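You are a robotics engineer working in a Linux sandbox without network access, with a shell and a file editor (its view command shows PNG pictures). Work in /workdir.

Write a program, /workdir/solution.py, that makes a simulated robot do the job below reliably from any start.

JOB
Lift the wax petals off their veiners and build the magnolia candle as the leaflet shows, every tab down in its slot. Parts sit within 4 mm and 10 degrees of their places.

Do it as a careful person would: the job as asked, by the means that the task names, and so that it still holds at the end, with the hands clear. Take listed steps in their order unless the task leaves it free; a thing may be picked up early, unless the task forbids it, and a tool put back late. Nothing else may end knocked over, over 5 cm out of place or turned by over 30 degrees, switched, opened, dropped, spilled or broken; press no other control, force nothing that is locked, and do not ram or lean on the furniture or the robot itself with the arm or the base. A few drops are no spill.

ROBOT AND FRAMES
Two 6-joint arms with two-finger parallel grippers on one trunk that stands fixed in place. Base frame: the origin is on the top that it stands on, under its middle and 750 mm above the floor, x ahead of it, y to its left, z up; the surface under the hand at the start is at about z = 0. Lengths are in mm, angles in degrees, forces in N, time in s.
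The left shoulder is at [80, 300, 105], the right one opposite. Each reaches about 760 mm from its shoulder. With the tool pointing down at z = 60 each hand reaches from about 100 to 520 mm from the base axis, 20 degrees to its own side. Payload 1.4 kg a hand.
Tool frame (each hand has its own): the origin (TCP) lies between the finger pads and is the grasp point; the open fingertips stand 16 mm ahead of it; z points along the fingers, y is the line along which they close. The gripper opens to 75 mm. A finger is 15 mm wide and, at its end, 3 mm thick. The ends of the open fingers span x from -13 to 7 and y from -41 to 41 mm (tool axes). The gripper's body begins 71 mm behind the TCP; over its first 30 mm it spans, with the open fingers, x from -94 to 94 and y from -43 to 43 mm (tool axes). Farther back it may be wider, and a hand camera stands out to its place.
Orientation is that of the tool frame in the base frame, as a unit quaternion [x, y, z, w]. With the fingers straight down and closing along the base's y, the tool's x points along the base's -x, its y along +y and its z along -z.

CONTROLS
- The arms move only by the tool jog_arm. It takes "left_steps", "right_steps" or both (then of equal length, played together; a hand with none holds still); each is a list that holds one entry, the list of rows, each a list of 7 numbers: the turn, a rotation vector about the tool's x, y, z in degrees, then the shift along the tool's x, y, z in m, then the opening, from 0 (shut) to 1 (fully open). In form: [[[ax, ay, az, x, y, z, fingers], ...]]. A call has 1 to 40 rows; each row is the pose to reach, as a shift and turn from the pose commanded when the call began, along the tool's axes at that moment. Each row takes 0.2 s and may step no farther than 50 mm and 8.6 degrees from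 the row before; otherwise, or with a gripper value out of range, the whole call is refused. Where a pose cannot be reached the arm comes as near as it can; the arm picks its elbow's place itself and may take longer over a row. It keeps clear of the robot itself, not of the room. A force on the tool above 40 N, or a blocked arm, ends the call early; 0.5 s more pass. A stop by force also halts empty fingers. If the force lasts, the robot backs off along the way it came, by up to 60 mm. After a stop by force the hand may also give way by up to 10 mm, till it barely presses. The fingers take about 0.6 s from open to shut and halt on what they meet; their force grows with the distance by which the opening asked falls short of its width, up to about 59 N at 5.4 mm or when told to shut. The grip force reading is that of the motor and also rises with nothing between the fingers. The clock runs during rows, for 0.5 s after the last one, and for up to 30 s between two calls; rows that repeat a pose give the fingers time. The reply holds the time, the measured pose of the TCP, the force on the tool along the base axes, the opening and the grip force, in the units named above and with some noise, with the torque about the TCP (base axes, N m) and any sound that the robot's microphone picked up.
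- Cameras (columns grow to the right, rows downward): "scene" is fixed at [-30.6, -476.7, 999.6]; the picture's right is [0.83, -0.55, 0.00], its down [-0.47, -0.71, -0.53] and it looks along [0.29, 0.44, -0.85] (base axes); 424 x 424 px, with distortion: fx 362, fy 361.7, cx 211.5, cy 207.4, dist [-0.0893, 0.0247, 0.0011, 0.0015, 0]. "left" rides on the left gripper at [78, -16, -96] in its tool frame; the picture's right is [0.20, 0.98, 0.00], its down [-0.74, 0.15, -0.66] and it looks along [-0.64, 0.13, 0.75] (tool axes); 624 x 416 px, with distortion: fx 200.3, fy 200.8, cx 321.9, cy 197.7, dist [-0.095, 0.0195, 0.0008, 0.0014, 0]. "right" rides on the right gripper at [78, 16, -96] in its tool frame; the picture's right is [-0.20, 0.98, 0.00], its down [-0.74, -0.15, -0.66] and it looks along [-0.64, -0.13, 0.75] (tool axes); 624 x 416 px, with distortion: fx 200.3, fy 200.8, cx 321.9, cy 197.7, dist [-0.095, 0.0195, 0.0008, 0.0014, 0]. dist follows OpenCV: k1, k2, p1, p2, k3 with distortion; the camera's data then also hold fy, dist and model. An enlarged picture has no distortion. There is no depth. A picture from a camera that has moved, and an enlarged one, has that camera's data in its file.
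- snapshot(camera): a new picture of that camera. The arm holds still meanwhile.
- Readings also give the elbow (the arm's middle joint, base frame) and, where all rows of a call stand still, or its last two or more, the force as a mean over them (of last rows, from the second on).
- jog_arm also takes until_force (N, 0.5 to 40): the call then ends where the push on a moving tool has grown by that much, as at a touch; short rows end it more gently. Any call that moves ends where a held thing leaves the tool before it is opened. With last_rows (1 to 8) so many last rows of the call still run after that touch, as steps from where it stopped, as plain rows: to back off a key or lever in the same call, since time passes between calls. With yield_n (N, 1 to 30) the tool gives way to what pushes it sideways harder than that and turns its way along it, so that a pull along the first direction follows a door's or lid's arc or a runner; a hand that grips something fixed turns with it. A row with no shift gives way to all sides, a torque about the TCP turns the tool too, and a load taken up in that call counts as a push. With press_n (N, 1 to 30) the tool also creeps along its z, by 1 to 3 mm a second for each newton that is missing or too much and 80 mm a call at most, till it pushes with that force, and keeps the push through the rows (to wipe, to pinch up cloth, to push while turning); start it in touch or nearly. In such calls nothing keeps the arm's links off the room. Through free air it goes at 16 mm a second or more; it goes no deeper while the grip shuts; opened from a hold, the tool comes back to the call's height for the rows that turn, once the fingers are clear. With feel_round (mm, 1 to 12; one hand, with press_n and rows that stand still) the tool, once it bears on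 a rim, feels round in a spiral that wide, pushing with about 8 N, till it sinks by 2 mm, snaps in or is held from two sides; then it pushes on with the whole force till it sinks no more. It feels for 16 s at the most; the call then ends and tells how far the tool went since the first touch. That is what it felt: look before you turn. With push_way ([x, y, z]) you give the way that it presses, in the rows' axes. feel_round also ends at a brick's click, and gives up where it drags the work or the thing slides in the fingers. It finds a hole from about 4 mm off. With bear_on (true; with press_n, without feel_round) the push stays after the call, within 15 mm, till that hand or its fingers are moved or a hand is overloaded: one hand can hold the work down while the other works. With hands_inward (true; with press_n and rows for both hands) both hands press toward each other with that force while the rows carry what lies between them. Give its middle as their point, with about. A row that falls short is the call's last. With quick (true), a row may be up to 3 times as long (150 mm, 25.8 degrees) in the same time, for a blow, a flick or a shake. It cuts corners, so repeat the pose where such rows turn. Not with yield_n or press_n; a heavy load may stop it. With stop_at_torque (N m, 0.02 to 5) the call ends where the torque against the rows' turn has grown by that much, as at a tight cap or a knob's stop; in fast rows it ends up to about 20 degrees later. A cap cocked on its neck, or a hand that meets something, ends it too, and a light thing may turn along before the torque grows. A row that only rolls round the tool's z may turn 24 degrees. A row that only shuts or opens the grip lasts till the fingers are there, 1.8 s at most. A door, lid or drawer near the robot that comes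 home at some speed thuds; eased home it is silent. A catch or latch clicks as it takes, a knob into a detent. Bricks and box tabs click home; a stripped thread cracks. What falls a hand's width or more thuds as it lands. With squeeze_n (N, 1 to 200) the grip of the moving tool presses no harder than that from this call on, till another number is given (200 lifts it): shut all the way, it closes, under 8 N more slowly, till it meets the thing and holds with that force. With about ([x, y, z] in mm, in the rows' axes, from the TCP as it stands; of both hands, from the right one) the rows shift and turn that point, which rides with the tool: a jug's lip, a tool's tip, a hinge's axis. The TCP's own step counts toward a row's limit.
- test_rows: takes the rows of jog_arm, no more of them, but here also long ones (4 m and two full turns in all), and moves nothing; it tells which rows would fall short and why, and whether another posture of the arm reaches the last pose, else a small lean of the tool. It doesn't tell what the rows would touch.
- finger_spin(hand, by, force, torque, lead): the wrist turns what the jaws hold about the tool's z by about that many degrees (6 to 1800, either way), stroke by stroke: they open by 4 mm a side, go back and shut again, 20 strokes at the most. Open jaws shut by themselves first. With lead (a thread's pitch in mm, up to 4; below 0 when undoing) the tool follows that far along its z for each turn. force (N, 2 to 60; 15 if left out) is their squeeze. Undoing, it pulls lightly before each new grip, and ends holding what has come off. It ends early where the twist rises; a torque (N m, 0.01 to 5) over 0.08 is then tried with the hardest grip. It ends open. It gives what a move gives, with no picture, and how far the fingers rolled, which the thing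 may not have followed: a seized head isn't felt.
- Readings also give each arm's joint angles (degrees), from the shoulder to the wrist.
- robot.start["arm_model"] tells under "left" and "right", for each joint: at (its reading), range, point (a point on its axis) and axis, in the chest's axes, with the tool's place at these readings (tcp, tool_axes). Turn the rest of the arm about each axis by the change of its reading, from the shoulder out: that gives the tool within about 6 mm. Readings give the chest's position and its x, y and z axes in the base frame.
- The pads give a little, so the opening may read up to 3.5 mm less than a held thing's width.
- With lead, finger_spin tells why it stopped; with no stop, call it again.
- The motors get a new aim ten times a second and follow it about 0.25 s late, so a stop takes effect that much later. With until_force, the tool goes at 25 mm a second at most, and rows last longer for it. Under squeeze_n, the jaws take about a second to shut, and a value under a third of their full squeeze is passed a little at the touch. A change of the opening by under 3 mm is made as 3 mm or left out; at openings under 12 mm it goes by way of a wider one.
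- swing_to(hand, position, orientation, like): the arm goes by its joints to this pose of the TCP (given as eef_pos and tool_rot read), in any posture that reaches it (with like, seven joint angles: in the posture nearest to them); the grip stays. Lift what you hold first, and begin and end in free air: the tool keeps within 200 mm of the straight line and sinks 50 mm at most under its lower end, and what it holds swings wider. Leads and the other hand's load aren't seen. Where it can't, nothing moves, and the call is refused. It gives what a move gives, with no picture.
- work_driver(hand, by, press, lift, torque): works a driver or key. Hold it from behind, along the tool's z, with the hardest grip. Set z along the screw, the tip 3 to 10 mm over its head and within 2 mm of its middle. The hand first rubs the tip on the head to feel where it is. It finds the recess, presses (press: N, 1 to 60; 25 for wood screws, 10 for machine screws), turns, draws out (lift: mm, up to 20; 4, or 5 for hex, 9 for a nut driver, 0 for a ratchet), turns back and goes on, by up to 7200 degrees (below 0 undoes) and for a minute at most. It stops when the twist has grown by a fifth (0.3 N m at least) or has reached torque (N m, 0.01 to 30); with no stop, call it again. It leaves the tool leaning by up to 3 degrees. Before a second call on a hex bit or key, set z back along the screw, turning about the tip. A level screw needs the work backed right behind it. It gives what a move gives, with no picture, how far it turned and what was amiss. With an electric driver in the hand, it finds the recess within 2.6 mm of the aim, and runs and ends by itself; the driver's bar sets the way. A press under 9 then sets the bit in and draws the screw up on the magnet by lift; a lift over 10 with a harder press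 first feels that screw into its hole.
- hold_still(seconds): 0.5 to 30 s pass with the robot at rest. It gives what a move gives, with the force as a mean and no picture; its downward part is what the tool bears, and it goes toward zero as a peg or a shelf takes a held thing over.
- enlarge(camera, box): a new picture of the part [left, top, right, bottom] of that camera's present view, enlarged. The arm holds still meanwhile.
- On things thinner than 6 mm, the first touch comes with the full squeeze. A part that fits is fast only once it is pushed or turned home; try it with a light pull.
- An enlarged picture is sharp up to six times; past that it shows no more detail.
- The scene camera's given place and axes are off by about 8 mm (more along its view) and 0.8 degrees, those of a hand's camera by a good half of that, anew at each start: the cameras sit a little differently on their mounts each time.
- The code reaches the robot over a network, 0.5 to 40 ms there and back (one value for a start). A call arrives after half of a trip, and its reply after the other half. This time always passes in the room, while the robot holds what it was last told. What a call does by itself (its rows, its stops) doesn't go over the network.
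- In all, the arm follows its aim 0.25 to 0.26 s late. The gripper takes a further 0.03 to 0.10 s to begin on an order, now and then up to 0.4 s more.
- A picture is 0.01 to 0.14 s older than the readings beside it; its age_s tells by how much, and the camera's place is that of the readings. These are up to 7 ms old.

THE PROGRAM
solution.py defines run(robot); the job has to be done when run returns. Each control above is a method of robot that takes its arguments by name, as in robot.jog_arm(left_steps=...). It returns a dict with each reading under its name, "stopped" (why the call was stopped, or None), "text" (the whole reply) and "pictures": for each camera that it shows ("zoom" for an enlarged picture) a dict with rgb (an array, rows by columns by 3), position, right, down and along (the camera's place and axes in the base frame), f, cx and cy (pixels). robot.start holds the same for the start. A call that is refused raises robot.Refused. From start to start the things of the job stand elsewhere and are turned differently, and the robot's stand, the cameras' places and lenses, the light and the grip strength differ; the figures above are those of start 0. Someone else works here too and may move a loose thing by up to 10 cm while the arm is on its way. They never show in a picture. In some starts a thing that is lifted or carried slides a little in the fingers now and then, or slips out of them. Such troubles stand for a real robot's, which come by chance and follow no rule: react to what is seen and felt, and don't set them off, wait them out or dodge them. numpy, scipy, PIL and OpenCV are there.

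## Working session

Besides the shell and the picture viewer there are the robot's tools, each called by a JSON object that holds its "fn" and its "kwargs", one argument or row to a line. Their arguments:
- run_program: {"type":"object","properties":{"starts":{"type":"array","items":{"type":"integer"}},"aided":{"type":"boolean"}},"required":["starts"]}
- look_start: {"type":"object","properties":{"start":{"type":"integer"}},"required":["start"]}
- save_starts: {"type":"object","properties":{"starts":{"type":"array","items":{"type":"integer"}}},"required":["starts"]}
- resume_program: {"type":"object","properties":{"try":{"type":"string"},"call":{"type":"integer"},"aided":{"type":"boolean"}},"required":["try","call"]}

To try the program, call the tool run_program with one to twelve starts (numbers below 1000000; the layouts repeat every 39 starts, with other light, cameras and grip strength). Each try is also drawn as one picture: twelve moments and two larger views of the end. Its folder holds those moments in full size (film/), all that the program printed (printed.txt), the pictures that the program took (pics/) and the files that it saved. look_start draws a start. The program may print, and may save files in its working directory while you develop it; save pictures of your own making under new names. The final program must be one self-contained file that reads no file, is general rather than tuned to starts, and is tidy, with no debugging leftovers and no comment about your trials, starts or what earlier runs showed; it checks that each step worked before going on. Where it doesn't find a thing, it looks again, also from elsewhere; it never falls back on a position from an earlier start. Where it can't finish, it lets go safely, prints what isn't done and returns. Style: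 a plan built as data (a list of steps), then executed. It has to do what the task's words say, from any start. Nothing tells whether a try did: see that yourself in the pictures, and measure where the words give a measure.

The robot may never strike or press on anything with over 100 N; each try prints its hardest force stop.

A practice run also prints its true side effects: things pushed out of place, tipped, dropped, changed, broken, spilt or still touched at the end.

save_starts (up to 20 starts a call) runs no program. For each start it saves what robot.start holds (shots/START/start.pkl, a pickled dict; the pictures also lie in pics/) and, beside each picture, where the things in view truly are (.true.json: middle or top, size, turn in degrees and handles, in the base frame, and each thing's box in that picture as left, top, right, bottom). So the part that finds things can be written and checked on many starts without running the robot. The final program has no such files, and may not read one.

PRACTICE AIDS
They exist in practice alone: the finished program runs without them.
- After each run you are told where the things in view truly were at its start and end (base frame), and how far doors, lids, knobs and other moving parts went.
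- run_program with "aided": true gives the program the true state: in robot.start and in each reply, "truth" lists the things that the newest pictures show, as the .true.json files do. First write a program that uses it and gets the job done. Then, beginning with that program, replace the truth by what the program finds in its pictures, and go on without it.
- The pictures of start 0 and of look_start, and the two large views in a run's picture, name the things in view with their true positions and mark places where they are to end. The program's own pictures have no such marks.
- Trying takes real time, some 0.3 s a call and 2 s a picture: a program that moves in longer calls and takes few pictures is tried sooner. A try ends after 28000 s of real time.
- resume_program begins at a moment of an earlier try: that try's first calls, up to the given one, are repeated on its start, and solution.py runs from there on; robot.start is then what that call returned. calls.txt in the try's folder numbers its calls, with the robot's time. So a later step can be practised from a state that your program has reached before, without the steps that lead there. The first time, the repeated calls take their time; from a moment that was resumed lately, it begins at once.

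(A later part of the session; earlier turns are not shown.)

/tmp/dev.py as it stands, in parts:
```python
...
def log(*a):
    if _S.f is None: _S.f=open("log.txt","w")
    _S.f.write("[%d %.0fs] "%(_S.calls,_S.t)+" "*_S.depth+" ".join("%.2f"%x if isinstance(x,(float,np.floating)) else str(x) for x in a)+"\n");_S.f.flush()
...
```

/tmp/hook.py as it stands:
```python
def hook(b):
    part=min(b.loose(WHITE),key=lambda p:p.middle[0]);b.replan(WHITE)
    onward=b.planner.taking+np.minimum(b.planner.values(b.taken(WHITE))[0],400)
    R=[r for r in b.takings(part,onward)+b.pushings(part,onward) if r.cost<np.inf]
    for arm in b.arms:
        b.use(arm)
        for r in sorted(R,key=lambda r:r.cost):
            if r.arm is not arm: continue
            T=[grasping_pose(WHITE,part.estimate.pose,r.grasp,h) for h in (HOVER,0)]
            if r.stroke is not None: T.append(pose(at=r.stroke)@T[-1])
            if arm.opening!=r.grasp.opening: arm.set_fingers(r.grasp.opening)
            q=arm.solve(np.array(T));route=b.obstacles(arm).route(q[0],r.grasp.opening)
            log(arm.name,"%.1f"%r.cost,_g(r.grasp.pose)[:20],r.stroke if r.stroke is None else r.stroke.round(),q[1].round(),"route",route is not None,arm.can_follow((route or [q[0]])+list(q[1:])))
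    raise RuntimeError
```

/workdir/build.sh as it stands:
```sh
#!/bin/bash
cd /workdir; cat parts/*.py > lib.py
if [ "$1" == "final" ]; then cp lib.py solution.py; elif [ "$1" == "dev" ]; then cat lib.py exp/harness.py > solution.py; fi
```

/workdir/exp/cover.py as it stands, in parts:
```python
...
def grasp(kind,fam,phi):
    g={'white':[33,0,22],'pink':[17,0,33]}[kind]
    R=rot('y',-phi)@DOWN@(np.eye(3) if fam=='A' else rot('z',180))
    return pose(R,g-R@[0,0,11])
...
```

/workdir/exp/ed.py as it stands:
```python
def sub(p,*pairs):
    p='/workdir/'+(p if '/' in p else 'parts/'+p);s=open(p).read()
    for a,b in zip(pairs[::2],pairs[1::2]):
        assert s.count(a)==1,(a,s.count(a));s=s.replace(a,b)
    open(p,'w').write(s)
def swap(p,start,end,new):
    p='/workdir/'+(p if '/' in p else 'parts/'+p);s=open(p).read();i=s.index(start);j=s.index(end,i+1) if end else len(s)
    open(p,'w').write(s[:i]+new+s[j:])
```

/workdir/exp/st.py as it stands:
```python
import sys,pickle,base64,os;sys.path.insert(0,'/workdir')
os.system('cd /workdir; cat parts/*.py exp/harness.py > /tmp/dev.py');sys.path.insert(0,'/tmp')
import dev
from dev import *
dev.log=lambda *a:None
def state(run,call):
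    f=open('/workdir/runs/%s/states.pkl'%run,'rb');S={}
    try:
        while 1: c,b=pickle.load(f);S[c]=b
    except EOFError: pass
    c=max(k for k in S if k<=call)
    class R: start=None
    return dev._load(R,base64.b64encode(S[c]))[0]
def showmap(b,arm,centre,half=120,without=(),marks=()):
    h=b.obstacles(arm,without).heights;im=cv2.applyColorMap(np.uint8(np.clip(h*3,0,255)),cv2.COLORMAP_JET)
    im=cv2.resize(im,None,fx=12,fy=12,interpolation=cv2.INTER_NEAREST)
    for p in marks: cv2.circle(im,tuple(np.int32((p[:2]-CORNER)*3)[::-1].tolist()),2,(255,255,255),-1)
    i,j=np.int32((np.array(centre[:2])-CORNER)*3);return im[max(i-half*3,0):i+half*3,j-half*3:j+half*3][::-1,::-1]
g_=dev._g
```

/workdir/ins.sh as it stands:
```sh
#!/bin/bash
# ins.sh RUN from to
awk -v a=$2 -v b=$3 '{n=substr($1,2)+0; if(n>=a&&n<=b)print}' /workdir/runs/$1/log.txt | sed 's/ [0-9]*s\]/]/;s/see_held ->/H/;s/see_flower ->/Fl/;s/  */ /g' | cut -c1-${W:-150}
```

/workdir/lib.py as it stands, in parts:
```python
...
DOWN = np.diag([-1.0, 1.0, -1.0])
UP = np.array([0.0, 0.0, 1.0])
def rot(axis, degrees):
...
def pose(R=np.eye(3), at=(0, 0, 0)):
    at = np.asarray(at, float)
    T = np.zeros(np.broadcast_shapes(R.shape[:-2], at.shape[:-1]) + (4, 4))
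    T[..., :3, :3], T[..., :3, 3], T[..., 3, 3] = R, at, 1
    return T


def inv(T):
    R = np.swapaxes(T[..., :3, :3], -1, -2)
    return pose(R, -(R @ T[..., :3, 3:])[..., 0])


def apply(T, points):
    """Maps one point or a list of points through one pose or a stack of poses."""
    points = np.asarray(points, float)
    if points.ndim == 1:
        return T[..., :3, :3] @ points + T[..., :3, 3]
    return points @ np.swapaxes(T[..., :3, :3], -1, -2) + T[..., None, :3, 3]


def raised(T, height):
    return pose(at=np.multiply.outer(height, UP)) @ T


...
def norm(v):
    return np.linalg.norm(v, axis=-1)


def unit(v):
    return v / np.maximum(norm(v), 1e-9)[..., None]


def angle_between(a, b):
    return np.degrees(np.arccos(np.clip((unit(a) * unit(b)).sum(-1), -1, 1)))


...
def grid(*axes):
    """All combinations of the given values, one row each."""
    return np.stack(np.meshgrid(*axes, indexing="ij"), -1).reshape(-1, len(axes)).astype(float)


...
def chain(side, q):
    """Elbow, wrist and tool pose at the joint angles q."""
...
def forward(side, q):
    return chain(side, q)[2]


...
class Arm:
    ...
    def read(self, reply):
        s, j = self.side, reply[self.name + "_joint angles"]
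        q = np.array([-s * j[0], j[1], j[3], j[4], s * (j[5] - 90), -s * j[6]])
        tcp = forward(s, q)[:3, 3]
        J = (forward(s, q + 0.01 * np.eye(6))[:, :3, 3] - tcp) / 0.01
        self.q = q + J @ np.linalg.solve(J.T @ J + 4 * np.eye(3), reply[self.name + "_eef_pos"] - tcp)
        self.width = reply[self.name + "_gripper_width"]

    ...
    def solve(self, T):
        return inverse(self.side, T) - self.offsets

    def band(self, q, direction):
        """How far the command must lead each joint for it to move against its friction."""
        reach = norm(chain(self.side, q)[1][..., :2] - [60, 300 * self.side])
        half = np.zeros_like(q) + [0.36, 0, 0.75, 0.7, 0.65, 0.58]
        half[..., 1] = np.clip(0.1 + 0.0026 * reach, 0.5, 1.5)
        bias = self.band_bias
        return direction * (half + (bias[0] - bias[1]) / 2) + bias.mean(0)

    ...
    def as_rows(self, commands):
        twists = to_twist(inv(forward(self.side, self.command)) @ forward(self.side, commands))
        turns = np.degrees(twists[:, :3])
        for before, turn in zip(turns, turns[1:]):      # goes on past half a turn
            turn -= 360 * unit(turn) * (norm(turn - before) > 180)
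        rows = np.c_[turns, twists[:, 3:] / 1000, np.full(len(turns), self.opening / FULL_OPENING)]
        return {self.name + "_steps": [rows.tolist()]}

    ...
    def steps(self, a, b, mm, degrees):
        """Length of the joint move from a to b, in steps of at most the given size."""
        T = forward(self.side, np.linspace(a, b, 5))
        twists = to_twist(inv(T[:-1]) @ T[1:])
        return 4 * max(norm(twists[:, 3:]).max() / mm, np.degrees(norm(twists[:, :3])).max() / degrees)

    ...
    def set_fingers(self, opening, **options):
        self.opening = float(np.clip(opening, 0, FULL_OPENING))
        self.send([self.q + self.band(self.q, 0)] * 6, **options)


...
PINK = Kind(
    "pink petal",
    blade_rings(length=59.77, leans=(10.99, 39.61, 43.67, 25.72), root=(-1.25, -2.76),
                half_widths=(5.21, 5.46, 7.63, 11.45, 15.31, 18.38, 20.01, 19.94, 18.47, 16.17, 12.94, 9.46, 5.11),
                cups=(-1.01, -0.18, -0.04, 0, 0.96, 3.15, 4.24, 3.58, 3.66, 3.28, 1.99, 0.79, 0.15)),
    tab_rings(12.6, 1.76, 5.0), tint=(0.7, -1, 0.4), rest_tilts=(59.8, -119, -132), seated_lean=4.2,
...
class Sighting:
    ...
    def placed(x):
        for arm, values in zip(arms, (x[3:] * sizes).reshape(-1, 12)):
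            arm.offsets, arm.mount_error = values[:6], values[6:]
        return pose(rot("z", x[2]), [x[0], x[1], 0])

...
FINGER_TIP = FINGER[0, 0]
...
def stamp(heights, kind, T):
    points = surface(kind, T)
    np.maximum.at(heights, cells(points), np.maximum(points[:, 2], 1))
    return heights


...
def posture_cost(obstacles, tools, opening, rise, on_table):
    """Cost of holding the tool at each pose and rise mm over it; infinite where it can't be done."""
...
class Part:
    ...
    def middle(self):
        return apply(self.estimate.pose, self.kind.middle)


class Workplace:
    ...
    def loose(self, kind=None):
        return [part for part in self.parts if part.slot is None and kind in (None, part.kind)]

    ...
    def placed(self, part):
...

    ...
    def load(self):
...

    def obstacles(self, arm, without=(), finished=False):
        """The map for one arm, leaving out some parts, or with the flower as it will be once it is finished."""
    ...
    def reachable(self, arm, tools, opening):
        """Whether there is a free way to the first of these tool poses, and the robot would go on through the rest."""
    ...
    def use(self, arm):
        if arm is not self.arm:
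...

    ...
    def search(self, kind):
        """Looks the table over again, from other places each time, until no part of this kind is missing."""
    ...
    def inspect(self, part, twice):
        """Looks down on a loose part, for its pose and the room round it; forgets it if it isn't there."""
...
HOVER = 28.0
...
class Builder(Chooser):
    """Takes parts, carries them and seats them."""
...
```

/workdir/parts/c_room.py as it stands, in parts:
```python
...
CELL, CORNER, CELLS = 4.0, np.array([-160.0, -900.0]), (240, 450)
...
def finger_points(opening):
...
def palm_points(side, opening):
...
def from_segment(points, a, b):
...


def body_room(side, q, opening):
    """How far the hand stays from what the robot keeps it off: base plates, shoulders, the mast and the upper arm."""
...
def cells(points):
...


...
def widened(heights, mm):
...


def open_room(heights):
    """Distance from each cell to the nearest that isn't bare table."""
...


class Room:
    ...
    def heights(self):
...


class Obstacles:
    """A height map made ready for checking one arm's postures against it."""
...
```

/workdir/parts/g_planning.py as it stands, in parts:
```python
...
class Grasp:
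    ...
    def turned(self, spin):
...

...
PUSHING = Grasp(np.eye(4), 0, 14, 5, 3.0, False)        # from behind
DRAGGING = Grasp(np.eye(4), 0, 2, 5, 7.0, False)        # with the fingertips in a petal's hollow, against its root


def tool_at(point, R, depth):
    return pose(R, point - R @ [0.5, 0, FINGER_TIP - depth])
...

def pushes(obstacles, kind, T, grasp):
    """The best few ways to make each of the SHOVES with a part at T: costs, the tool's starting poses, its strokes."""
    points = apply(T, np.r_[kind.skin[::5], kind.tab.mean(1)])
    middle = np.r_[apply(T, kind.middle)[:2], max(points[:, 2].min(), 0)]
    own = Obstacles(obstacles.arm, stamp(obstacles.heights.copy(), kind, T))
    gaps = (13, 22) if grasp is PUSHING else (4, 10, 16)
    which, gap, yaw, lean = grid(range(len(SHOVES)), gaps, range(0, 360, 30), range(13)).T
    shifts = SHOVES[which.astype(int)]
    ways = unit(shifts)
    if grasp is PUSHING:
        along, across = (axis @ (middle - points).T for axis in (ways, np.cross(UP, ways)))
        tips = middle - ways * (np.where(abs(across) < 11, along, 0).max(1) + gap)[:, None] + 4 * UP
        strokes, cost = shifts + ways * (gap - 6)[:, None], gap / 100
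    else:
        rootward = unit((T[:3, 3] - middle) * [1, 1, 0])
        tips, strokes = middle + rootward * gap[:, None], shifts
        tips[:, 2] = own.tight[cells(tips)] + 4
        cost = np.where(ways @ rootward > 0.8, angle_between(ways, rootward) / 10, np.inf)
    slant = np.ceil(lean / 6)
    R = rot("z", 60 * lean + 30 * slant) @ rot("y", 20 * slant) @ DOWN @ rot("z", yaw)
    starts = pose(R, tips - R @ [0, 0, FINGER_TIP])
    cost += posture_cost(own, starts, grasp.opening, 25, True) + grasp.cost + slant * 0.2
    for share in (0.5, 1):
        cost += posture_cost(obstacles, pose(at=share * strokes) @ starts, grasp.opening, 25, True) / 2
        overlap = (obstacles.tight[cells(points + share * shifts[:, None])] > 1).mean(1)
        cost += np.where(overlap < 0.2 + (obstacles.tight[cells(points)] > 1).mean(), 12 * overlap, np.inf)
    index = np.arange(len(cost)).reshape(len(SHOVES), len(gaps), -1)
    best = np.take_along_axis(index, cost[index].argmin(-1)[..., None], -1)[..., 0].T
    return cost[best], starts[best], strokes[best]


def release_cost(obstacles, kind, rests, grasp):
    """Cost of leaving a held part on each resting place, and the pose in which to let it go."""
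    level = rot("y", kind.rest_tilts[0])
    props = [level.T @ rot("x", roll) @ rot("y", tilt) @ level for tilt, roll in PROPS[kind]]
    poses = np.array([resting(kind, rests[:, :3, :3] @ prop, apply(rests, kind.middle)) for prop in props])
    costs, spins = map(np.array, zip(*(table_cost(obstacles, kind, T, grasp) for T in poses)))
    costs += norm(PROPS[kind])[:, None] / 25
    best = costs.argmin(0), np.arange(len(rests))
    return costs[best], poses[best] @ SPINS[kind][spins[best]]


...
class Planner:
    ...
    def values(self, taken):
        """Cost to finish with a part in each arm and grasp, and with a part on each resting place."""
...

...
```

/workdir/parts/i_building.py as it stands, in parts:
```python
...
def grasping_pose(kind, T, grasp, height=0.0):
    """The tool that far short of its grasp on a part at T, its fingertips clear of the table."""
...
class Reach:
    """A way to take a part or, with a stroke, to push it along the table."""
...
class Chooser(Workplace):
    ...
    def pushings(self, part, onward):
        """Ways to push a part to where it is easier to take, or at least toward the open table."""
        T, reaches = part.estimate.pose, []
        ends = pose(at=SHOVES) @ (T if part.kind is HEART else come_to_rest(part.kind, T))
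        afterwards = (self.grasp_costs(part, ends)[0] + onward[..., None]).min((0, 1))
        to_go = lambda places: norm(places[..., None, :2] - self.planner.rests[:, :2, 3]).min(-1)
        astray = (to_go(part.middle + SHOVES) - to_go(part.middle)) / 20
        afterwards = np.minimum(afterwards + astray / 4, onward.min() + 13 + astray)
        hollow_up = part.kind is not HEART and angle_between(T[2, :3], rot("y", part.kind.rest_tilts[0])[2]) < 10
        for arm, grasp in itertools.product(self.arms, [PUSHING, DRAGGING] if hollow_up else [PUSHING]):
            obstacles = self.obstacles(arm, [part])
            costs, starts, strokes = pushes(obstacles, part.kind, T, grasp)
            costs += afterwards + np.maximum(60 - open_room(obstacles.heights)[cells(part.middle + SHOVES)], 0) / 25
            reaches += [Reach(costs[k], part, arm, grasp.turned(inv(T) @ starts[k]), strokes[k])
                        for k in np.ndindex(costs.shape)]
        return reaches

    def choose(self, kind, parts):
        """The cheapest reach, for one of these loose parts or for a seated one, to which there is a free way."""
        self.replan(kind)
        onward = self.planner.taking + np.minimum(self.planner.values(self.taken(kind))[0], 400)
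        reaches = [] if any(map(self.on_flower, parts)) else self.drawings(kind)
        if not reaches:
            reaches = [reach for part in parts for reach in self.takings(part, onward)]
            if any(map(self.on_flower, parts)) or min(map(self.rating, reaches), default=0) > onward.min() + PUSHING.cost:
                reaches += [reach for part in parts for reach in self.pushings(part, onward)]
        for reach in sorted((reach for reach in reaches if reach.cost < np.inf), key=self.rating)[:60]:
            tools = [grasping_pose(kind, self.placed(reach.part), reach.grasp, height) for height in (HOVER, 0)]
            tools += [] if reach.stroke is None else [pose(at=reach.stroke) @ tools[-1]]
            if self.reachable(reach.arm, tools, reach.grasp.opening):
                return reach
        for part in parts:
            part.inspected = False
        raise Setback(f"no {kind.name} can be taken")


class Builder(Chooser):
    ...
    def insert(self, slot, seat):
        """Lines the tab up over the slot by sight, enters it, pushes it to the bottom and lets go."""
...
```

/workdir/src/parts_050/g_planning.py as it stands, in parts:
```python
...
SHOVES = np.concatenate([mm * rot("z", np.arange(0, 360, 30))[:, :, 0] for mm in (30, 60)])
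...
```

```bash
cd /workdir/exp; cat > q24.py <<'EOF'
from st import *
from scipy.optimize import least_squares
P=builtins.print
S=[s for s in pickle.load(open('/tmp/guard.pkl','rb'))]
ops=np.array([s[0] for s in S]);free=np.array([s[2]==34 for s in S])
Q=np.array([(q[k-1]+q[k])/2 if k<34 else q[-1] for _,q,k in S])
elbow,_,T=chain(-1,Q);sh=[60,-300,105]+rot("z",Q[:,:1])@[20,0,0]
def body(points,p):
    m=np.where([0,1,0],abs(points),points)
    d=abs(m-[60,300,0])-[p[0],p[1],p[2]];box=norm(np.maximum(d,0))+np.minimum(d.max(-1),0)
    return np.array([box,from_segment(m,(60,300,0),(60,300,p[3]))-p[4],from_segment(points,(5,0,0),(5,0,67))-p[5],from_segment(points,(5,0,67),(-154,0,500))-p[6],from_segment(points,sh,elbow[:,None])-p[7]])
base=np.array([apply(t,np.r_[finger_points(o)[:16:3],palm_points(-1,o)]) for t,o in zip(T,ops)])
def res(d): return np.where(free,np.minimum(d,0),d)
extra=np.zeros((0,3));p=np.array([38,111,60,105,56,37,22,40.])
C=grid(np.arange(-100,110,10),np.arange(-60,61,10),np.arange(-220,0,10))
for it in range(7):
    pts=np.concatenate([base,apply(T,extra)],1)
    p=least_squares(lambda p:res(body(pts,p).min((0,2))),p,loss="soft_l1",f_scale=3).x
    d=body(pts,p).min((0,2));P(p.round(),"rms %.2f"%res(d).std(),np.percentile(d[~free],[0,2,10,50,90,98,100]).round())
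    dc=body(apply(T,C),p).min(0);dn=np.minimum(d[:,None],dc);sc=(np.where(free[:,None],np.minimum(dn,0),dn)**2).sum(0)
    extra=np.r_[extra,C[sc.argmin()][None]];P("add",extra[-1])
s=state("050_start64",523)
q=np.array([[-28,6,137,70,-17,38.]]);elbow,_,T=chain(-1,q);sh=[60,-300,105]+rot("z",q[:,:1])@[20,0,0]
loc=np.r_[finger_points(2)[:16:3],palm_points(-1,2),extra];d=body(apply(T,loc),p)[:,0];P(d.min(1).round(),loc[d.argmin(1)])
EOF
python3 q24.py
```

```text
[ 35. 108.  61.  99.  61.  36.  21.  41.] rms 5.04 [-17. -10.  -6.   0.   6.  11.  43.]
add [ -90.  -60. -120.]
[ 35. 107.  61.  99.  61.  36.  22.  41.] rms 4.57 [-17. -10.  -5.   0.   6.  10.  16.]
add [-10. -50. -70.]
[ 35. 107.  61.  99.  60.  36.  22.  41.] rms 4.44 [-16. -10.  -5.   0.   5.  10.  16.]
add [-80.  40. -50.]
[ 34. 107.  61.  99.  60.  35.  22.  41.] rms 4.33 [-16. -10.  -5.   0.   5.  10.  15.]
add [-40.  50. -90.]
[ 34. 107.  60. 100.  59.  35.  21.  41.] rms 4.22 [-16.  -9.  -5.   0.   5.   9.  16.]
add [ 100.   30. -120.]
[ 34. 107.  60. 101.  59.  35.  21.  41.] rms 4.12 [-15.  -9.  -5.   0.   5.   7.  16.]
add [  0. -20. -20.]
[ 35. 106.  60. 101.  59.  35.  21.  41.] rms 4.05 [-15.  -9.  -5.   0.   5.   7.  16.]
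add [-100.  -60. -100.]
[ 17.  15. 273. 286.  32.] [[   0.34   -4.     13.7 ]
 [   5.7     1.     15.2 ]
 [ 101.     28.   -108.  ]
 [ 101.     28.   -108.  ]
 [  84.      4.    -92.  ]]
```

```bash
cd /workdir; cat > exp/hook_side.py <<'EOF'
import re
def _side(s,kind):
    part=min(s.loose(PINK),key=lambda p:norm(p.middle[:2]-[100,-350]))
    s.use([a for a in s.arms if a.name=="right"][0]);arm=s.arm
    s.inspect(part,twice=False)
    T=part.estimate.pose;side=-unit(T[:3,1]*[1,1,0]);root=unit((T[:3,3]-part.middle)*[1,1,0])
    own=Obstacles(arm,stamp(s.obstacles(arm,[part]).heights,PINK,T));ok=[]
    arm.set_fingers(2)
    yaw,lean=grid(range(0,360,30),range(19)).T;slant=np.ceil(lean/6)
    R=rot("z",60*lean+30*slant)@rot("y",15*slant)@DOWN@rot("z",yaw)
    for off,gap in ((0,10),(5,10)):
        tip=part.middle+root*gap+side*off;tip[2]=widened(stamp(np.zeros(CELLS,np.float32),PINK,T),4)[cells(tip)]+4
        tools=pose(R,tip-R@[0,0,FINGER_TIP]);stroke=root*45
        c=posture_cost(own,tools,2,25,True)+posture_cost(own,pose(at=stroke)@tools,2,25,True)
        for k in np.argsort(c)[:16]:
            if c[k]==np.inf: continue
            ts=[raised(tools[k],HOVER),tools[k],pose(at=stroke)@tools[k]];q=arm.solve(np.array(ts))
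            route=s.obstacles(arm).route(q[0],2)
            if route is None: continue
            way=route+list(q[1:])
            legs = [np.linspace(a, b, int(arm.steps(a, b, 20, 6)) + 2) for a, b in zip([arm.q, *way], way)]
            path = np.concatenate([leg + arm.band(leg, np.sign(leg[-1] - leg[0])) for leg in legs]);path=path[np.linspace(0, len(path) - 1, 40).astype(int)]
            text=arm.robot.r.test_rows(**arm.as_rows(path))["text"];m=re.search(r"\(row (\d+): ([^;]*)",text);n=int(m.group(1))-1 if m else 39
            log("CAND",off,"cost",c[k],q[1].round(),"z",tools[k][:3,2],"room",body_room(arm.side,path[n-1:n+1],2).round(),body_room(arm.side,path,2).min().round(),apply(forward(-1,path[n]),[0,0,FINGER_TIP]).round(),n if m else "OK")
    raise RuntimeError
Builder.take_stock=_side
EOF
./resume.sh 050_start64:523 exp/hook_side.py | tail -1
```

```text
050_start64 [116, 146, 149, 153, 218, 246, 276, 288, 311, 328, 347, 373, 385, 408, 464, 489, 523, 543, 578, 597, 629, 648, 679, 710, 749, 784, 812] resume at call 523
```

{"fn": "resume_program", "kwargs": {
  "try": "050_start64",
  "call": 523,
  "aided": true
}}

```text
start 64: the program ran to its end; ended at 915 s after 34 calls; force stops 0; side effects: none; picture: runs/057_start64/film.png
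truly, at the start (base frame, mm): large white petal middle [219.0, 108.0, 2.0], turned -133.0 degrees; large white petal middle [267.0, 254.0, 8.0], turned 130.0 degrees; large white petal middle [376.0, 419.0, 2.0], turned 157.0 degrees; large white petal middle [354.0, 121.0, 2.0], turned -171.0 degrees; large white petal middle [490.0, 319.0, 2.0], turned 154.0 degrees; small pink petal middle [317.0, -128.0, 2.0], turned -3.0 degrees; small pink petal middle [435.0, -72.0, 2.0], turned 2.0 degrees; small pink petal middle [116.0, -353.0, 2.0], turned 85.0 degrees; small pink petal middle [443.0, -231.0, 2.0], turned -34.0 degrees; small pink petal middle [363.0, -458.0, 2.0], turned 163.0 degrees; yellow candle heart middle [230.0, -466.0, 26.0], turned 47.0 degrees; large casting veiner middle [349.0, 280.0, 19.0], turned 0.0 degrees; peg block middle [345.0, -375.0, 8.0], turned -90.0 degrees; small casting veiner middle [217.0, -345.0, 22.0], turned 0.0 degrees; large casting veiner middle [322.0, 164.0, 19.0], turned -4.0 degrees; large casting veiner middle [224.0, 335.0, 19.0], turned 0.0 degrees
truly, at the end (base frame, mm): large white petal middle [335.0, -41.0, 39.0], turned -36.0 degrees; large white petal middle [223.0, -5.0, 39.0], turned 180.0 degrees; small pink petal middle [317.0, -128.0, 2.0], turned -3.0 degrees; small pink petal middle [321.0, -5.0, 52.0], turned 0.0 degrees; small pink petal middle [116.0, -353.0, 2.0], turned 85.0 degrees; small pink petal middle [443.0, -231.0, 2.0], turned -34.0 degrees; small pink petal middle [363.0, -458.0, 2.0], turned 163.0 degrees; small casting veiner middle [217.0, -345.0, 22.0], turned 0.0 degrees; small casting veiner middle [217.0, -260.0, 22.0], turned 0.0 degrees; peg block middle [345.0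, -375.0, 8.0], turned -90.0 degrees; large casting veiner middle [224.0, 335.0, 19.0], turned 0.0 degrees; small casting veiner middle [342.0, -290.0, 22.0], turned 0.0 degrees; small casting veiner middle [217.0, -175.0, 22.0], turned 0.0 degrees; large casting veiner middle [228.0, 259.0, 19.0], turned 4.0 degrees; small casting veiner middle [342.0, -205.0, 22.0], turned 0.0 degrees; large casting veiner middle [350.0, 280.0, 19.0], turned 0.0 degrees
ution.py", line 2414, in _resumed
    _run(robot)
    ~~~~^^^^^^^
  File "solution.py", line 2265, in run
    if carry_out(builder, step):
       ~~~~~~~~~^^^^^^^^^^^^^^^
  File "solution.py", line 2403, in carry_out
    _S.step=step.name;return _co(b,step)
                             ~~~^^^^^^^^
  File "solution.py", line 2255, in carry_out
    step.action(builder, *step.arguments)
    ~~~~~~~~~~~^^^^^^^^^^^^^^^^^^^^^^^^^^
  File "solution.py", line 2169, in seat
    self.take_stock(kind)
    ~~~~~~~~~~~~~~~^^^^^^
  File "solution.py", line 2447, in _side
    raise RuntimeError
RuntimeError
```

```bash
cd /workdir; W=250 ./ins.sh 057_start64 523 900 | cut -c1-200 | grep CAND
```

```text
[528] CAND 0 cost 3.25 [-34. -5. 140. 67. -15. 30.] z [-0.5 0. -0.87] room [24. 8.] 7.00 [ 109. -367. 46.] 25
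[528] CAND 0 cost 3.67 [-39. -10. 141. 70. -18. 55.] z [-0.5 0. -0.87] room [38. 23.] 7.00 [ 124. -369. 46.] 26
[528] CAND 0 cost 4.09 [-14. -5. 143. 75. -28. 86.] z [-0.61 -0.35 -0.71] room [18. 3.] 3.00 [ 104. -362. 50.] 28
[528] CAND 0 cost 4.13 [-42. -16. 143. 73. -19. 82.] z [-0.5 0. -0.87] room [16. 1.] 1.00 [ 104. -364. 50.] 29
[528] CAND 0 cost 4.18 [-58. -19. 144. 66. -6. 33.] z [-0.22 0.13 -0.97] room [30. 15.] 1.00 [ 117. -368. 50.] 26
[528] CAND 0 cost 4.75 [ -9. -10. 146. 71. -4. -67.] z [-0.5 0. -0.87] room [16. 1.] 1.00 [ 105. -362. 49.] 29
[528] CAND 0 cost 5.72 [-44. -7. 140. 73. 9. -76.] z [-0.25 0.43 -0.87] room [13. -1.] -1.00 [ 104. -365. 48.] 28
[528] CAND 0 cost 6.03 [-48. -31. 147. 72. 11. -79.] z [ 0. 0.26 -0.97] room [21. 12.] -2.00 [ 118. -368. 51.] 26
[528] CAND 0 cost 6.30 [-47. -2. 138. 70. 7. -49.] z [-0.25 0.43 -0.87] room [14. -1.] -1.00 [ 103. -365. 49.] 25
[528] CAND 0 cost 6.51 [ -44. -13. 142. 77. 9. -106.] z [-0.25 0.43 -0.87] room [30. 15.] -0.00 [ 119. -366. 51.] 28
[528] CAND 0 cost 9.05 [-11. 1. 142. 71. -27. 58.] z [-0.61 -0.35 -0.71] room [9. 9.] 8.00 [ 109. -358. 37.] 30
[528] CAND 0 cost 12.27 [-41. -22. 145. 78. -18. 114.] z [-0.5 0. -0.87] room [20. 12.] 4.00 [ 116. -374. 47.] 31
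[528] CAND 0 cost 18.79 [-27. 8. 137. 78. 3. -88.] z [-0.61 0.35 -0.71] room [15. 1.] 1.00 [ 104. -363. 58.] 26
[528] CAND 5 cost 1.24 [-33. -4. 139. 67. -15. 31.] z [-0.5 0. -0.87] room [29. 14.] 14.00 [ 114. -368. 46.] 25
[528] CAND 5 cost 1.62 [-38. -8. 141. 70. -17. 56.] z [-0.5 0. -0.87] room [28. 13.] 13.00 [ 114. -369. 46.] 27
[528] CAND 5 cost 1.90 [-13. -4. 142. 75. -28. 86.] z [-0.61 -0.35 -0.71] room [13. 13.] 11.00 [ 113. -363. 45.] 29
[528] CAND 5 cost 2.25 [ -9. -9. 145. 71. -4. -67.] z [-0.5 0. -0.87] room [21. 6.] 6.00 [ 110. -362. 49.] 29
[528] CAND 5 cost 2.40 [-57. -18. 144. 65. -6. 34.] z [-0.22 0.13 -0.97] room [11. 11.] 10.00 [ 113. -370. 41.] 31
[528] CAND 5 cost 2.43 [-41. -15. 143. 73. -18. 84.] z [-0.5 0. -0.87] room [21. 6.] 6.00 [ 109. -365. 50.] 29
[528] CAND 5 cost 3.28 [-46. -1. 137. 70. 8. -48.] z [-0.25 0.43 -0.87] room [8. 5.] 4.00 [ 109. -417. 16.] OK
[528] CAND 5 cost 3.74 [ -43. -13. 142. 77. 9. -105.] z [-0.25 0.43 -0.87] room [20. 5.] 5.00 [ 109. -365. 50.] 29
[528] CAND 5 cost 3.76 [-39. -21. 145. 78. -18. 115.] z [-0.5 0. -0.87] room [12. 12.] 7.00 [ 115. -367. 27.] 34
[528] CAND 5 cost 3.93 [-43. -6. 139. 73. 9. -75.] z [-0.25 0.43 -0.87] room [19. 4.] 4.00 [ 109. -365. 49.] 27
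[528] CAND 5 cost 4.71 [-63. -23. 145. 68. -7. 58.] z [-0.22 0.13 -0.97] room [16. 4.] 3.00 [ 107. -367. 49.] 29
[528] CAND 5 cost 5.16 [-24. -29. 148. 73. 2. -84.] z [-0.22 0.13 -0.97] room [17. 2.] 2.00 [ 111. -359. 48.] 29
[528] CAND 5 cost 5.34 [-27. -22. 146. 68. 2. -57.] z [-0.22 0.13 -0.97] room [15. 11.] 1.00 [ 117. -420. 18.] OK
[528] CAND 5 cost 5.40 [-47. -30. 147. 71. 11. -77.] z [ 0. 0.26 -0.97] room [16. 3.] 3.00 [ 109. -366. 50.] 28
[528] CAND 5 cost 7.07 [-51. -23. 145. 67. 10. -52.] z [ 0. 0.26 -0.97] room [10. 10.] 2.00 [ 111. -425. 18.] OK
[528] CAND 5 cost 16.89 [-26. 9. 136. 78. 3. -87.] z [-0.61 0.35 -0.71] room [11. 8.] 6.00 [ 111. -414. 14.] OK
```

```bash
cd /workdir; python3 - <<'EOF'
s=open('exp/hook_side.py').read()
s=s.replace("path=path[np.linspace(0, len(path) - 1, 40).astype(int)]","""path=np.concatenate([np.linspace(a,b,12,endpoint=False) for a,b in zip(path,path[1:])])
            room=body_room(arm.side,path,2);T2=forward(-1,path);ds=np.r_[0,norm(np.diff(T2[:,:3,3],axis=0))+norm(np.diff(path,axis=0))]*np.where(room<30,1,.06)
            path=path[np.searchsorted(np.cumsum(ds),np.linspace(0,ds.sum()*.9999,41)[1:])]""").replace('n if m else "OK")','n if m else "OK",norm(np.diff(forward(-1,path[n-1:n+1])[:,:3,3],axis=0)).round(),text[text.find("short by"):][:30],text[text.find(": row"):text.find("(")][-20:])').replace("[:16]","[:10]")
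open('exp/hook_side.py','w').write(s)
EOF
./resume.sh 050_start64:523 exp/hook_side.py | tail -1
```

```text
050_start64 [116, 146, 149, 153, 218, 246, 276, 288, 311, 328, 347, 373, 385, 408, 464, 489, 523, 543, 578, 597, 629, 648, 679, 710, 749, 784, 812] resume at call 523
```

{"fn": "resume_program", "kwargs": {
  "try": "050_start64",
  "call": 523,
  "aided": true
}}

```text
start 64: the program ran to its end; ended at 914 s after 25 calls; force stops 0; side effects: none; picture: runs/058_start64/film.png
truly, at the start (base frame, mm): large white petal middle [219.0, 108.0, 2.0], turned -133.0 degrees; large white petal middle [267.0, 254.0, 8.0], turned 130.0 degrees; large white petal middle [376.0, 419.0, 2.0], turned 157.0 degrees; large white petal middle [354.0, 121.0, 2.0], turned -171.0 degrees; large white petal middle [490.0, 319.0, 2.0], turned 154.0 degrees; small pink petal middle [317.0, -128.0, 2.0], turned -3.0 degrees; small pink petal middle [435.0, -72.0, 2.0], turned 2.0 degrees; small pink petal middle [116.0, -353.0, 2.0], turned 85.0 degrees; small pink petal middle [443.0, -231.0, 2.0], turned -34.0 degrees; small pink petal middle [363.0, -458.0, 2.0], turned 163.0 degrees; yellow candle heart middle [230.0, -466.0, 26.0], turned 47.0 degrees; large casting veiner middle [349.0, 280.0, 19.0], turned 0.0 degrees; peg block middle [345.0, -375.0, 8.0], turned -90.0 degrees; small casting veiner middle [217.0, -345.0, 22.0], turned 0.0 degrees; large casting veiner middle [322.0, 164.0, 19.0], turned -4.0 degrees; large casting veiner middle [224.0, 335.0, 19.0], turned 0.0 degrees
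truly, at the end (base frame, mm): large white petal middle [335.0, -41.0, 39.0], turned -36.0 degrees; large white petal middle [223.0, -5.0, 39.0], turned 180.0 degrees; small pink petal middle [317.0, -128.0, 2.0], turned -3.0 degrees; small pink petal middle [321.0, -5.0, 52.0], turned 0.0 degrees; small pink petal middle [116.0, -353.0, 2.0], turned 85.0 degrees; small pink petal middle [443.0, -231.0, 2.0], turned -34.0 degrees; small pink petal middle [363.0, -458.0, 2.0], turned 163.0 degrees; small casting veiner middle [217.0, -345.0, 22.0], turned 0.0 degrees; small casting veiner middle [217.0, -260.0, 22.0], turned 0.0 degrees; peg block middle [345.0, -375.0, 8.0], turned -90.0 degrees; large casting veiner middle [224.0, 335.0, 19.0], turned 0.0 degrees; small casting veiner middle [342.0, -290.0, 22.0], turned 0.0 degrees; small casting veiner middle [217.0, -175.0, 22.0], turned 0.0 degrees; large casting veiner middle [228.0, 259.0, 19.0], turned 4.0 degrees; small casting veiner middle [342.0, -205.0, 22.0], turned 0.0 degrees; large casting veiner middle [350.0, 280.0, 19.0], turned 0.0 degrees
ution.py", line 2414, in _resumed
    _run(robot)
    ~~~~^^^^^^^
  File "solution.py", line 2265, in run
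    if carry_out(builder, step):
       ~~~~~~~~~^^^^^^^^^^^^^^^
  File "solution.py", line 2403, in carry_out
    _S.step=step.name;return _co(b,step)
                             ~~~^^^^^^^^
  File "solution.py", line 2255, in carry_out
    step.action(builder, *step.arguments)
    ~~~~~~~~~~~^^^^^^^^^^^^^^^^^^^^^^^^^^
  File "solution.py", line 2169, in seat
    self.take_stock(kind)
    ~~~~~~~~~~~~~~~^^^^^^
  File "solution.py", line 2449, in _side
    raise RuntimeError
RuntimeError
```

```bash
cd /workdir; W=250 ./ins.sh 058_start64 523 900 | cut -c1-220 | grep CAND
```

```text
[528] CAND 0 cost 3.25 [-34. -5. 140. 67. -15. 30.] z [-0.5 0. -0.87] room [24. 20.] 7.00 [ 120. -368. 46.] 11 [4.] short by 5.0 mm and 0.0 degree 36, 37, 38, 39, 40 
[528] CAND 0 cost 3.67 [-39. -10. 141. 70. -18. 55.] z [-0.5 0. -0.87] room [24. 20.] 8.00 [ 121. -369. 46.] 11 [4.] short by 5.0 mm and 0.0 degree 36, 37, 38, 39, 40 
[528] CAND 0 cost 4.09 [-14. -5. 143. 75. -28. 86.] z [-0.61 -0.35 -0.71] room [13. 10.] 5.00 [ 110. -362. 51.] 13 [4.] short by 7.0 mm and 0.0 degree 36, 37, 38, 39, 40 
[528] CAND 0 cost 4.13 [-42. -16. 143. 73. -19. 82.] z [-0.5 0. -0.87] room [13. 9.] 1.00 [ 112. -365. 51.] 13 [4.] short by 7.0 mm and 0.0 degree 36, 37, 38, 39, 40 
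[528] CAND 0 cost 4.18 [-58. -19. 144. 66. -6. 33.] z [-0.22 0.13 -0.97] room [23. 18.] 2.00 [ 120. -368. 50.] 11 [5.] short by 6.0 mm and 0.0 degree 36, 37, 38, 39, 40 
[528] CAND 0 cost 4.75 [ -9. -10. 146. 71. -4. -67.] z [-0.5 0. -0.87] room [16. 10.] 2.00 [ 113. -362. 49.] 16 [6.] short by 5.0 mm and 0.0 degree 36, 37, 38, 39, 40 
[528] CAND 0 cost 5.72 [-44. -7. 140. 73. 9. -76.] z [-0.25 0.43 -0.87] room [7. 3.] -1.00 [ 109. -366. 49.] 16 [4.] short by 7.0 mm and 0.0 degree 36, 37, 38, 39, 40 
[528] CAND 0 cost 6.03 [-48. -31. 147. 72. 11. -79.] z [ 0. 0.26 -0.97] room [17. 13.] 0.00 [ 119. -368. 51.] 16 [5.] short by 6.0 mm and 0.0 degree 36, 37, 38, 39, 40 
[528] CAND 0 cost 6.30 [-47. -2. 138. 70. 7. -49.] z [-0.25 0.43 -0.87] room [ 3. -0.] -0.00 [ 104. -365. 49.] 21 [4.] short by 5.0 mm and 0.0 degree 22, 23, 24, 25, 26 
[528] CAND 0 cost 6.51 [ -44. -13. 142. 77. 9. -106.] z [-0.25 0.43 -0.87] room [18. 13.] -0.00 [ 118. -366. 51.] 13 [5.] short by 5.0 mm and 0.0 degree 36, 37, 38, 39, 40 
[528] CAND 5 cost 1.24 [-33. -4. 139. 67. -15. 31.] z [-0.5 0. -0.87] room [21. 17.] 14.00 [ 118. -368. 46.] 12 [4.] short by 3.0 mm and 0.0 degree 24, 25, 26, 27, 28 
[528] CAND 5 cost 1.62 [-38. -8. 141. 70. -17. 56.] z [-0.5 0. -0.87] room [18. 14.] 13.00 [ 115. -369. 46.] 13 [4.] short by 5.0 mm and 0.0 degree 24, 25, 26, 27, 28 
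[528] CAND 5 cost 1.90 [-13. -4. 142. 75. -28. 86.] z [-0.61 -0.35 -0.71] room [15. 13.] 11.00 [ 114. -363. 46.] 14 [3.] short by 5.0 mm and 1.0 degree 21, 22, 23, 24, 25 
[528] CAND 5 cost 2.25 [ -9. -9. 145. 71. -4. -67.] z [-0.5 0. -0.87] room [12. 7.] 7.00 [ 111. -362. 49.] 17 [5.] short by 7.0 mm and 0.0 degree 24, 25, 26, 27, 28 
[528] CAND 5 cost 2.40 [-57. -18. 144. 65. -6. 34.] z [-0.22 0.13 -0.97] room [20. 18.] 9.00 [ 108. -366. 96.] 10 [3.] short by 5.0 mm and 0.0 degree 36, 37, 38, 39, 40 
[528] CAND 5 cost 2.43 [-41. -15. 143. 73. -18. 84.] z [-0.5 0. -0.87] room [16. 11.] 7.00 [ 114. -365. 51.] 13 [5.] short by 3.0 mm and 0.0 degree 36, 37, 38, 39, 40 
[528] CAND 5 cost 3.28 [-46. -1. 137. 70. 8. -48.] z [-0.25 0.43 -0.87] room [6. 5.] 4.00 [ 109. -416. 16.] OK [4.] h 
[528] CAND 5 cost 3.74 [ -43. -13. 142. 77. 9. -105.] z [-0.25 0.43 -0.87] room [15. 11.] 6.00 [ 115. -366. 50.] 15 [4.] short by 3.0 mm and 0.0 degree 24, 25, 26, 27, 28 
[528] CAND 5 cost 3.76 [-39. -21. 145. 78. -18. 115.] z [-0.5 0. -0.87] room [10. 12.] 7.00 [ 115. -367. 40.] 19 [4.] short by 4.0 mm and 0.0 degree 36, 37, 38, 39, 40 
[528] CAND 5 cost 3.93 [-43. -6. 139. 73. 9. -75.] z [-0.25 0.43 -0.87] room [7. 4.] 4.00 [ 109. -365. 49.] 18 [4.] short by 6.0 mm and 0.0 degree 36, 37, 38, 39, 40 
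```

```bash
cd /workdir; cat > /tmp/e1.py <<'EOF'
import sys
sys.path.insert(0,'/workdir/exp')
from ed import *
swap('g_planning.py','def pushes(','def release_cost(','''def pushes(obstacles, kind, T, grasp):
    """Ways to make the SHOVES with a part at T: which of them each makes, its cost, the tool's start and its stroke."""
    points = apply(T, np.r_[kind.skin[::5], kind.tab.mean(1)])
    middle = np.r_[apply(T, kind.middle)[:2], max(points[:, 2].min(), 0)]
    rootward = unit((T[:3, 3] - middle) * [1, 1, 0])
    own = Obstacles(obstacles.arm, stamp(obstacles.heights.copy(), kind, T))
    shoves = np.nonzero((unit(SHOVES) @ rootward > 0.8) | (grasp is PUSHING))[0]
    gaps, asides, yaws = *TOUCHES[grasp], range(0, 360, 30)
    which, gap, aside, lean, yaw = grid(shoves, gaps, asides, range(13), yaws).T
    shifts = SHOVES[which.astype(int)]
    ways = unit(shifts)
    if grasp is PUSHING:
        along, across = (axis @ (middle - points).T for axis in (ways, np.cross(UP, ways)))
        tips = middle - ways * (np.where(abs(across) < 11, along, 0).max(1) + gap)[:, None] + 4 * UP
        strokes, cost = shifts + ways * (gap - 6)[:, None], gap / 100
    else:
        tips, strokes = middle + np.c_[gap, aside] @ [rootward, np.cross(UP, rootward)], shifts
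        tips[:, 2] = widened(stamp(np.zeros(CELLS, np.float32), kind, T), 4)[cells(tips)] + 4
        cost = angle_between(ways, rootward) / 10 + abs(aside) / 5
    slant = np.ceil(lean / 6)
    R = rot("z", 60 * lean + 30 * slant) @ rot("y", 20 * slant) @ DOWN @ rot("z", yaw)
    starts = pose(R, tips - R @ [0, 0, FINGER_TIP])
    cost += posture_cost(own, starts, grasp.opening, 25, True) + grasp.cost + slant * 0.2
    for share in (0.5, 1):
        cost += posture_cost(obstacles, pose(at=share * strokes) @ starts, grasp.opening, 25, True) / 2
        overlap = (obstacles.tight[cells(points + share * shifts[:, None])] > 1).mean(1)
        cost += np.where(overlap < 0.2 + (obstacles.tight[cells(points)] > 1).mean(), 12 * overlap, np.inf)
    best = cost.reshape(-1, len(yaws)).argmin(1) + np.arange(0, len(cost), len(yaws))
    best = best[cost[best] < np.inf]
    return zip(which[best].astype(int), cost[best], starts[best], strokes[best])


''')
sub('g_planning.py','''against its root

''','''against its root
TOUCHES = {PUSHING: ((13, 22), (0,)), DRAGGING: ((5, 13), (-5, 0, 5))}      # where they may start: along, and aside

''')
swap('i_building.py','''            costs, starts, strokes = pushes(''','''        return reaches

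    def choose''','''            cramped = np.maximum(60 - open_room(obstacles.heights)[cells(part.middle + SHOVES)], 0) / 25
            reaches += [Reach(cost + afterwards[k] + cramped[k], part, arm, grasp.turned(inv(T) @ start), stroke)
                        for k, cost, start, stroke in pushes(obstacles, part.kind, T, grasp)]
''')
swap('i_building.py','''        for reach in sorted((reach for reach in reaches if reach.cost < np.inf), key=self.rating)[:60]:''','''        for part in parts:
            part.inspected = False''','''        unlike = {}
        for reach in sorted((reach for reach in reaches if reach.cost < np.inf), key=self.rating):
            unlike.setdefault((reach.part, reach.arm, reach.grasp.pose.round(2).tobytes()), reach)
        for reach in list(unlike.values())[:80]:
            tools = [grasping_pose(kind, self.placed(reach.part), reach.grasp, height) for height in (HOVER, 0)]
            tools += [] if reach.stroke is None else [pose(at=reach.stroke) @ tools[-1]]
            if self.reachable(reach.arm, tools, reach.grasp.opening):
                return reach
''')
EOF
python3 /tmp/e1.py; cd exp; time N=4 python3 q16.py 050_start64 523 p 98 -377 ; cd ..; ./resume.sh 056_start64:796:200 | tail -1
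```

```text
[  98. -377.   11.] yaw 85 tilt 59.9 roll 1.1
replan 5.6
right 19.8 w 0 2 B phi 56 side 39 at  [ -0. -60.   0.] [-28.   7. 136.  70. -17.  38.] route True
right 19.9 w 0 2 B phi 56 side 39 at  [ -0. -60.   0.] [-30.   8. 136.  70. -18.  37.] route True
right 20.2 w 0 2 B phi 56 side 39 at  [ -0. -60.   0.] [-28.   6. 137.  70. -17.  38.] route True
right 20.3 w 0 2 B phi 56 side 39 at  [ -0. -60.   0.] [-30.   7. 137.  70. -18.  36.] route True
056_start64 [524, 543, 551, 579, 627, 646, 678, 699, 727, 747, 768, 796, 827, 850] resume at call 796
real	0m8.258s
user	0m7.435s
sys	0m1.182s
```

{"fn": "resume_program", "kwargs": {
  "try": "056_start64",
  "call": 796,
  "aided": true
}}

```text
start 64: the program ran to its end; ended at 1652 s after 200 calls; force stops 0; side effects: none; picture: runs/059_start64/film.png
truly, at the start (base frame, mm): large white petal middle [219.0, 108.0, 2.0], turned -133.0 degrees; large white petal middle [267.0, 254.0, 8.0], turned 130.0 degrees; large white petal middle [376.0, 419.0, 2.0], turned 157.0 degrees; large white petal middle [354.0, 121.0, 2.0], turned -171.0 degrees; large white petal middle [490.0, 319.0, 2.0], turned 154.0 degrees; small pink petal middle [317.0, -128.0, 2.0], turned -3.0 degrees; small pink petal middle [435.0, -72.0, 2.0], turned 2.0 degrees; small pink petal middle [116.0, -353.0, 2.0], turned 85.0 degrees; small pink petal middle [443.0, -231.0, 2.0], turned -34.0 degrees; small pink petal middle [363.0, -458.0, 2.0], turned 163.0 degrees; yellow candle heart middle [230.0, -466.0, 26.0], turned 47.0 degrees; large casting veiner middle [349.0, 280.0, 19.0], turned 0.0 degrees; peg block middle [345.0, -375.0, 8.0], turned -90.0 degrees; small casting veiner middle [217.0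, -345.0, 22.0], turned 0.0 degrees; large casting veiner middle [322.0, 164.0, 19.0], turned -4.0 degrees; large casting veiner middle [224.0, 335.0, 19.0], turned 0.0 degrees
truly, at the end (base frame, mm): large white petal middle [334.0, 32.0, 39.0], turned 36.0 degrees; large white petal middle [334.0, -42.0, 39.0], turned -36.0 degrees; large white petal middle [265.0, 53.0, 39.0], turned 108.0 degrees; large white petal middle [266.0, -63.0, 39.0], turned -108.0 degrees; large white petal middle [223.0, -3.0, 39.0], turned -180.0 degrees; small pink petal middle [256.0, 16.0, 52.0], turned 144.0 degrees; small pink petal middle [321.0, -5.0, 52.0], turned 0.0 degrees; small pink petal middle [114.0, -355.0, 2.0], turned 86.0 degrees; small pink petal middle [296.0, 29.0, 52.0], turned 72.0 degrees; small pink petal middle [256.0, -26.0, 52.0], turned -144.0 degrees; yellow candle heart middle [285.0, -5.0, 50.0], turned 7.0 degrees; small casting veiner middle [217.0, -345.0, 22.0], turned 0.0 degrees; small casting veiner middle [217.0, -260.0, 22.0], turned 0.0 degrees; small casting veiner middle [217.0, -175.0, 22.0], turned 0.0 degrees; large casting veiner middle [224.0, 335.0, 19.0], turned 0.0 degrees; peg block middle [345.0, -375.0, 8.0], turned -90.0 degrees
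seat pink petal 5 of 5: the right arm stopped short: None
.travel(arm.solve(tool(HOVER)))
    ~~~~~~~~~~~^^^^^^^^^^^^^^^^^^^^^^^^
  File "solution.py", line 1495, in travel
    arm.follow(route)
    ~~~~~~~~~~^^^^^^^
  File "solution.py", line 267, in follow
    self.send(commands + commands[-1:] * rest, **options)
    ~~~~~~~~~^^^^^^^^^^^^^^^^^^^^^^^^^^^^^^^^^^^^^^^^^^^^
  File "solution.py", line 243, in send
    reply = self.robot.jog_arm(**self.as_rows(chunk), **options)
  File "solution.py", line 2294, in call
    if _S.calls>LIMIT: raise RuntimeError('call limit')
                       ^^^^^^^^^^^^^^^^^^^^^^^^^^^^^^^^
RuntimeError: call limit
```

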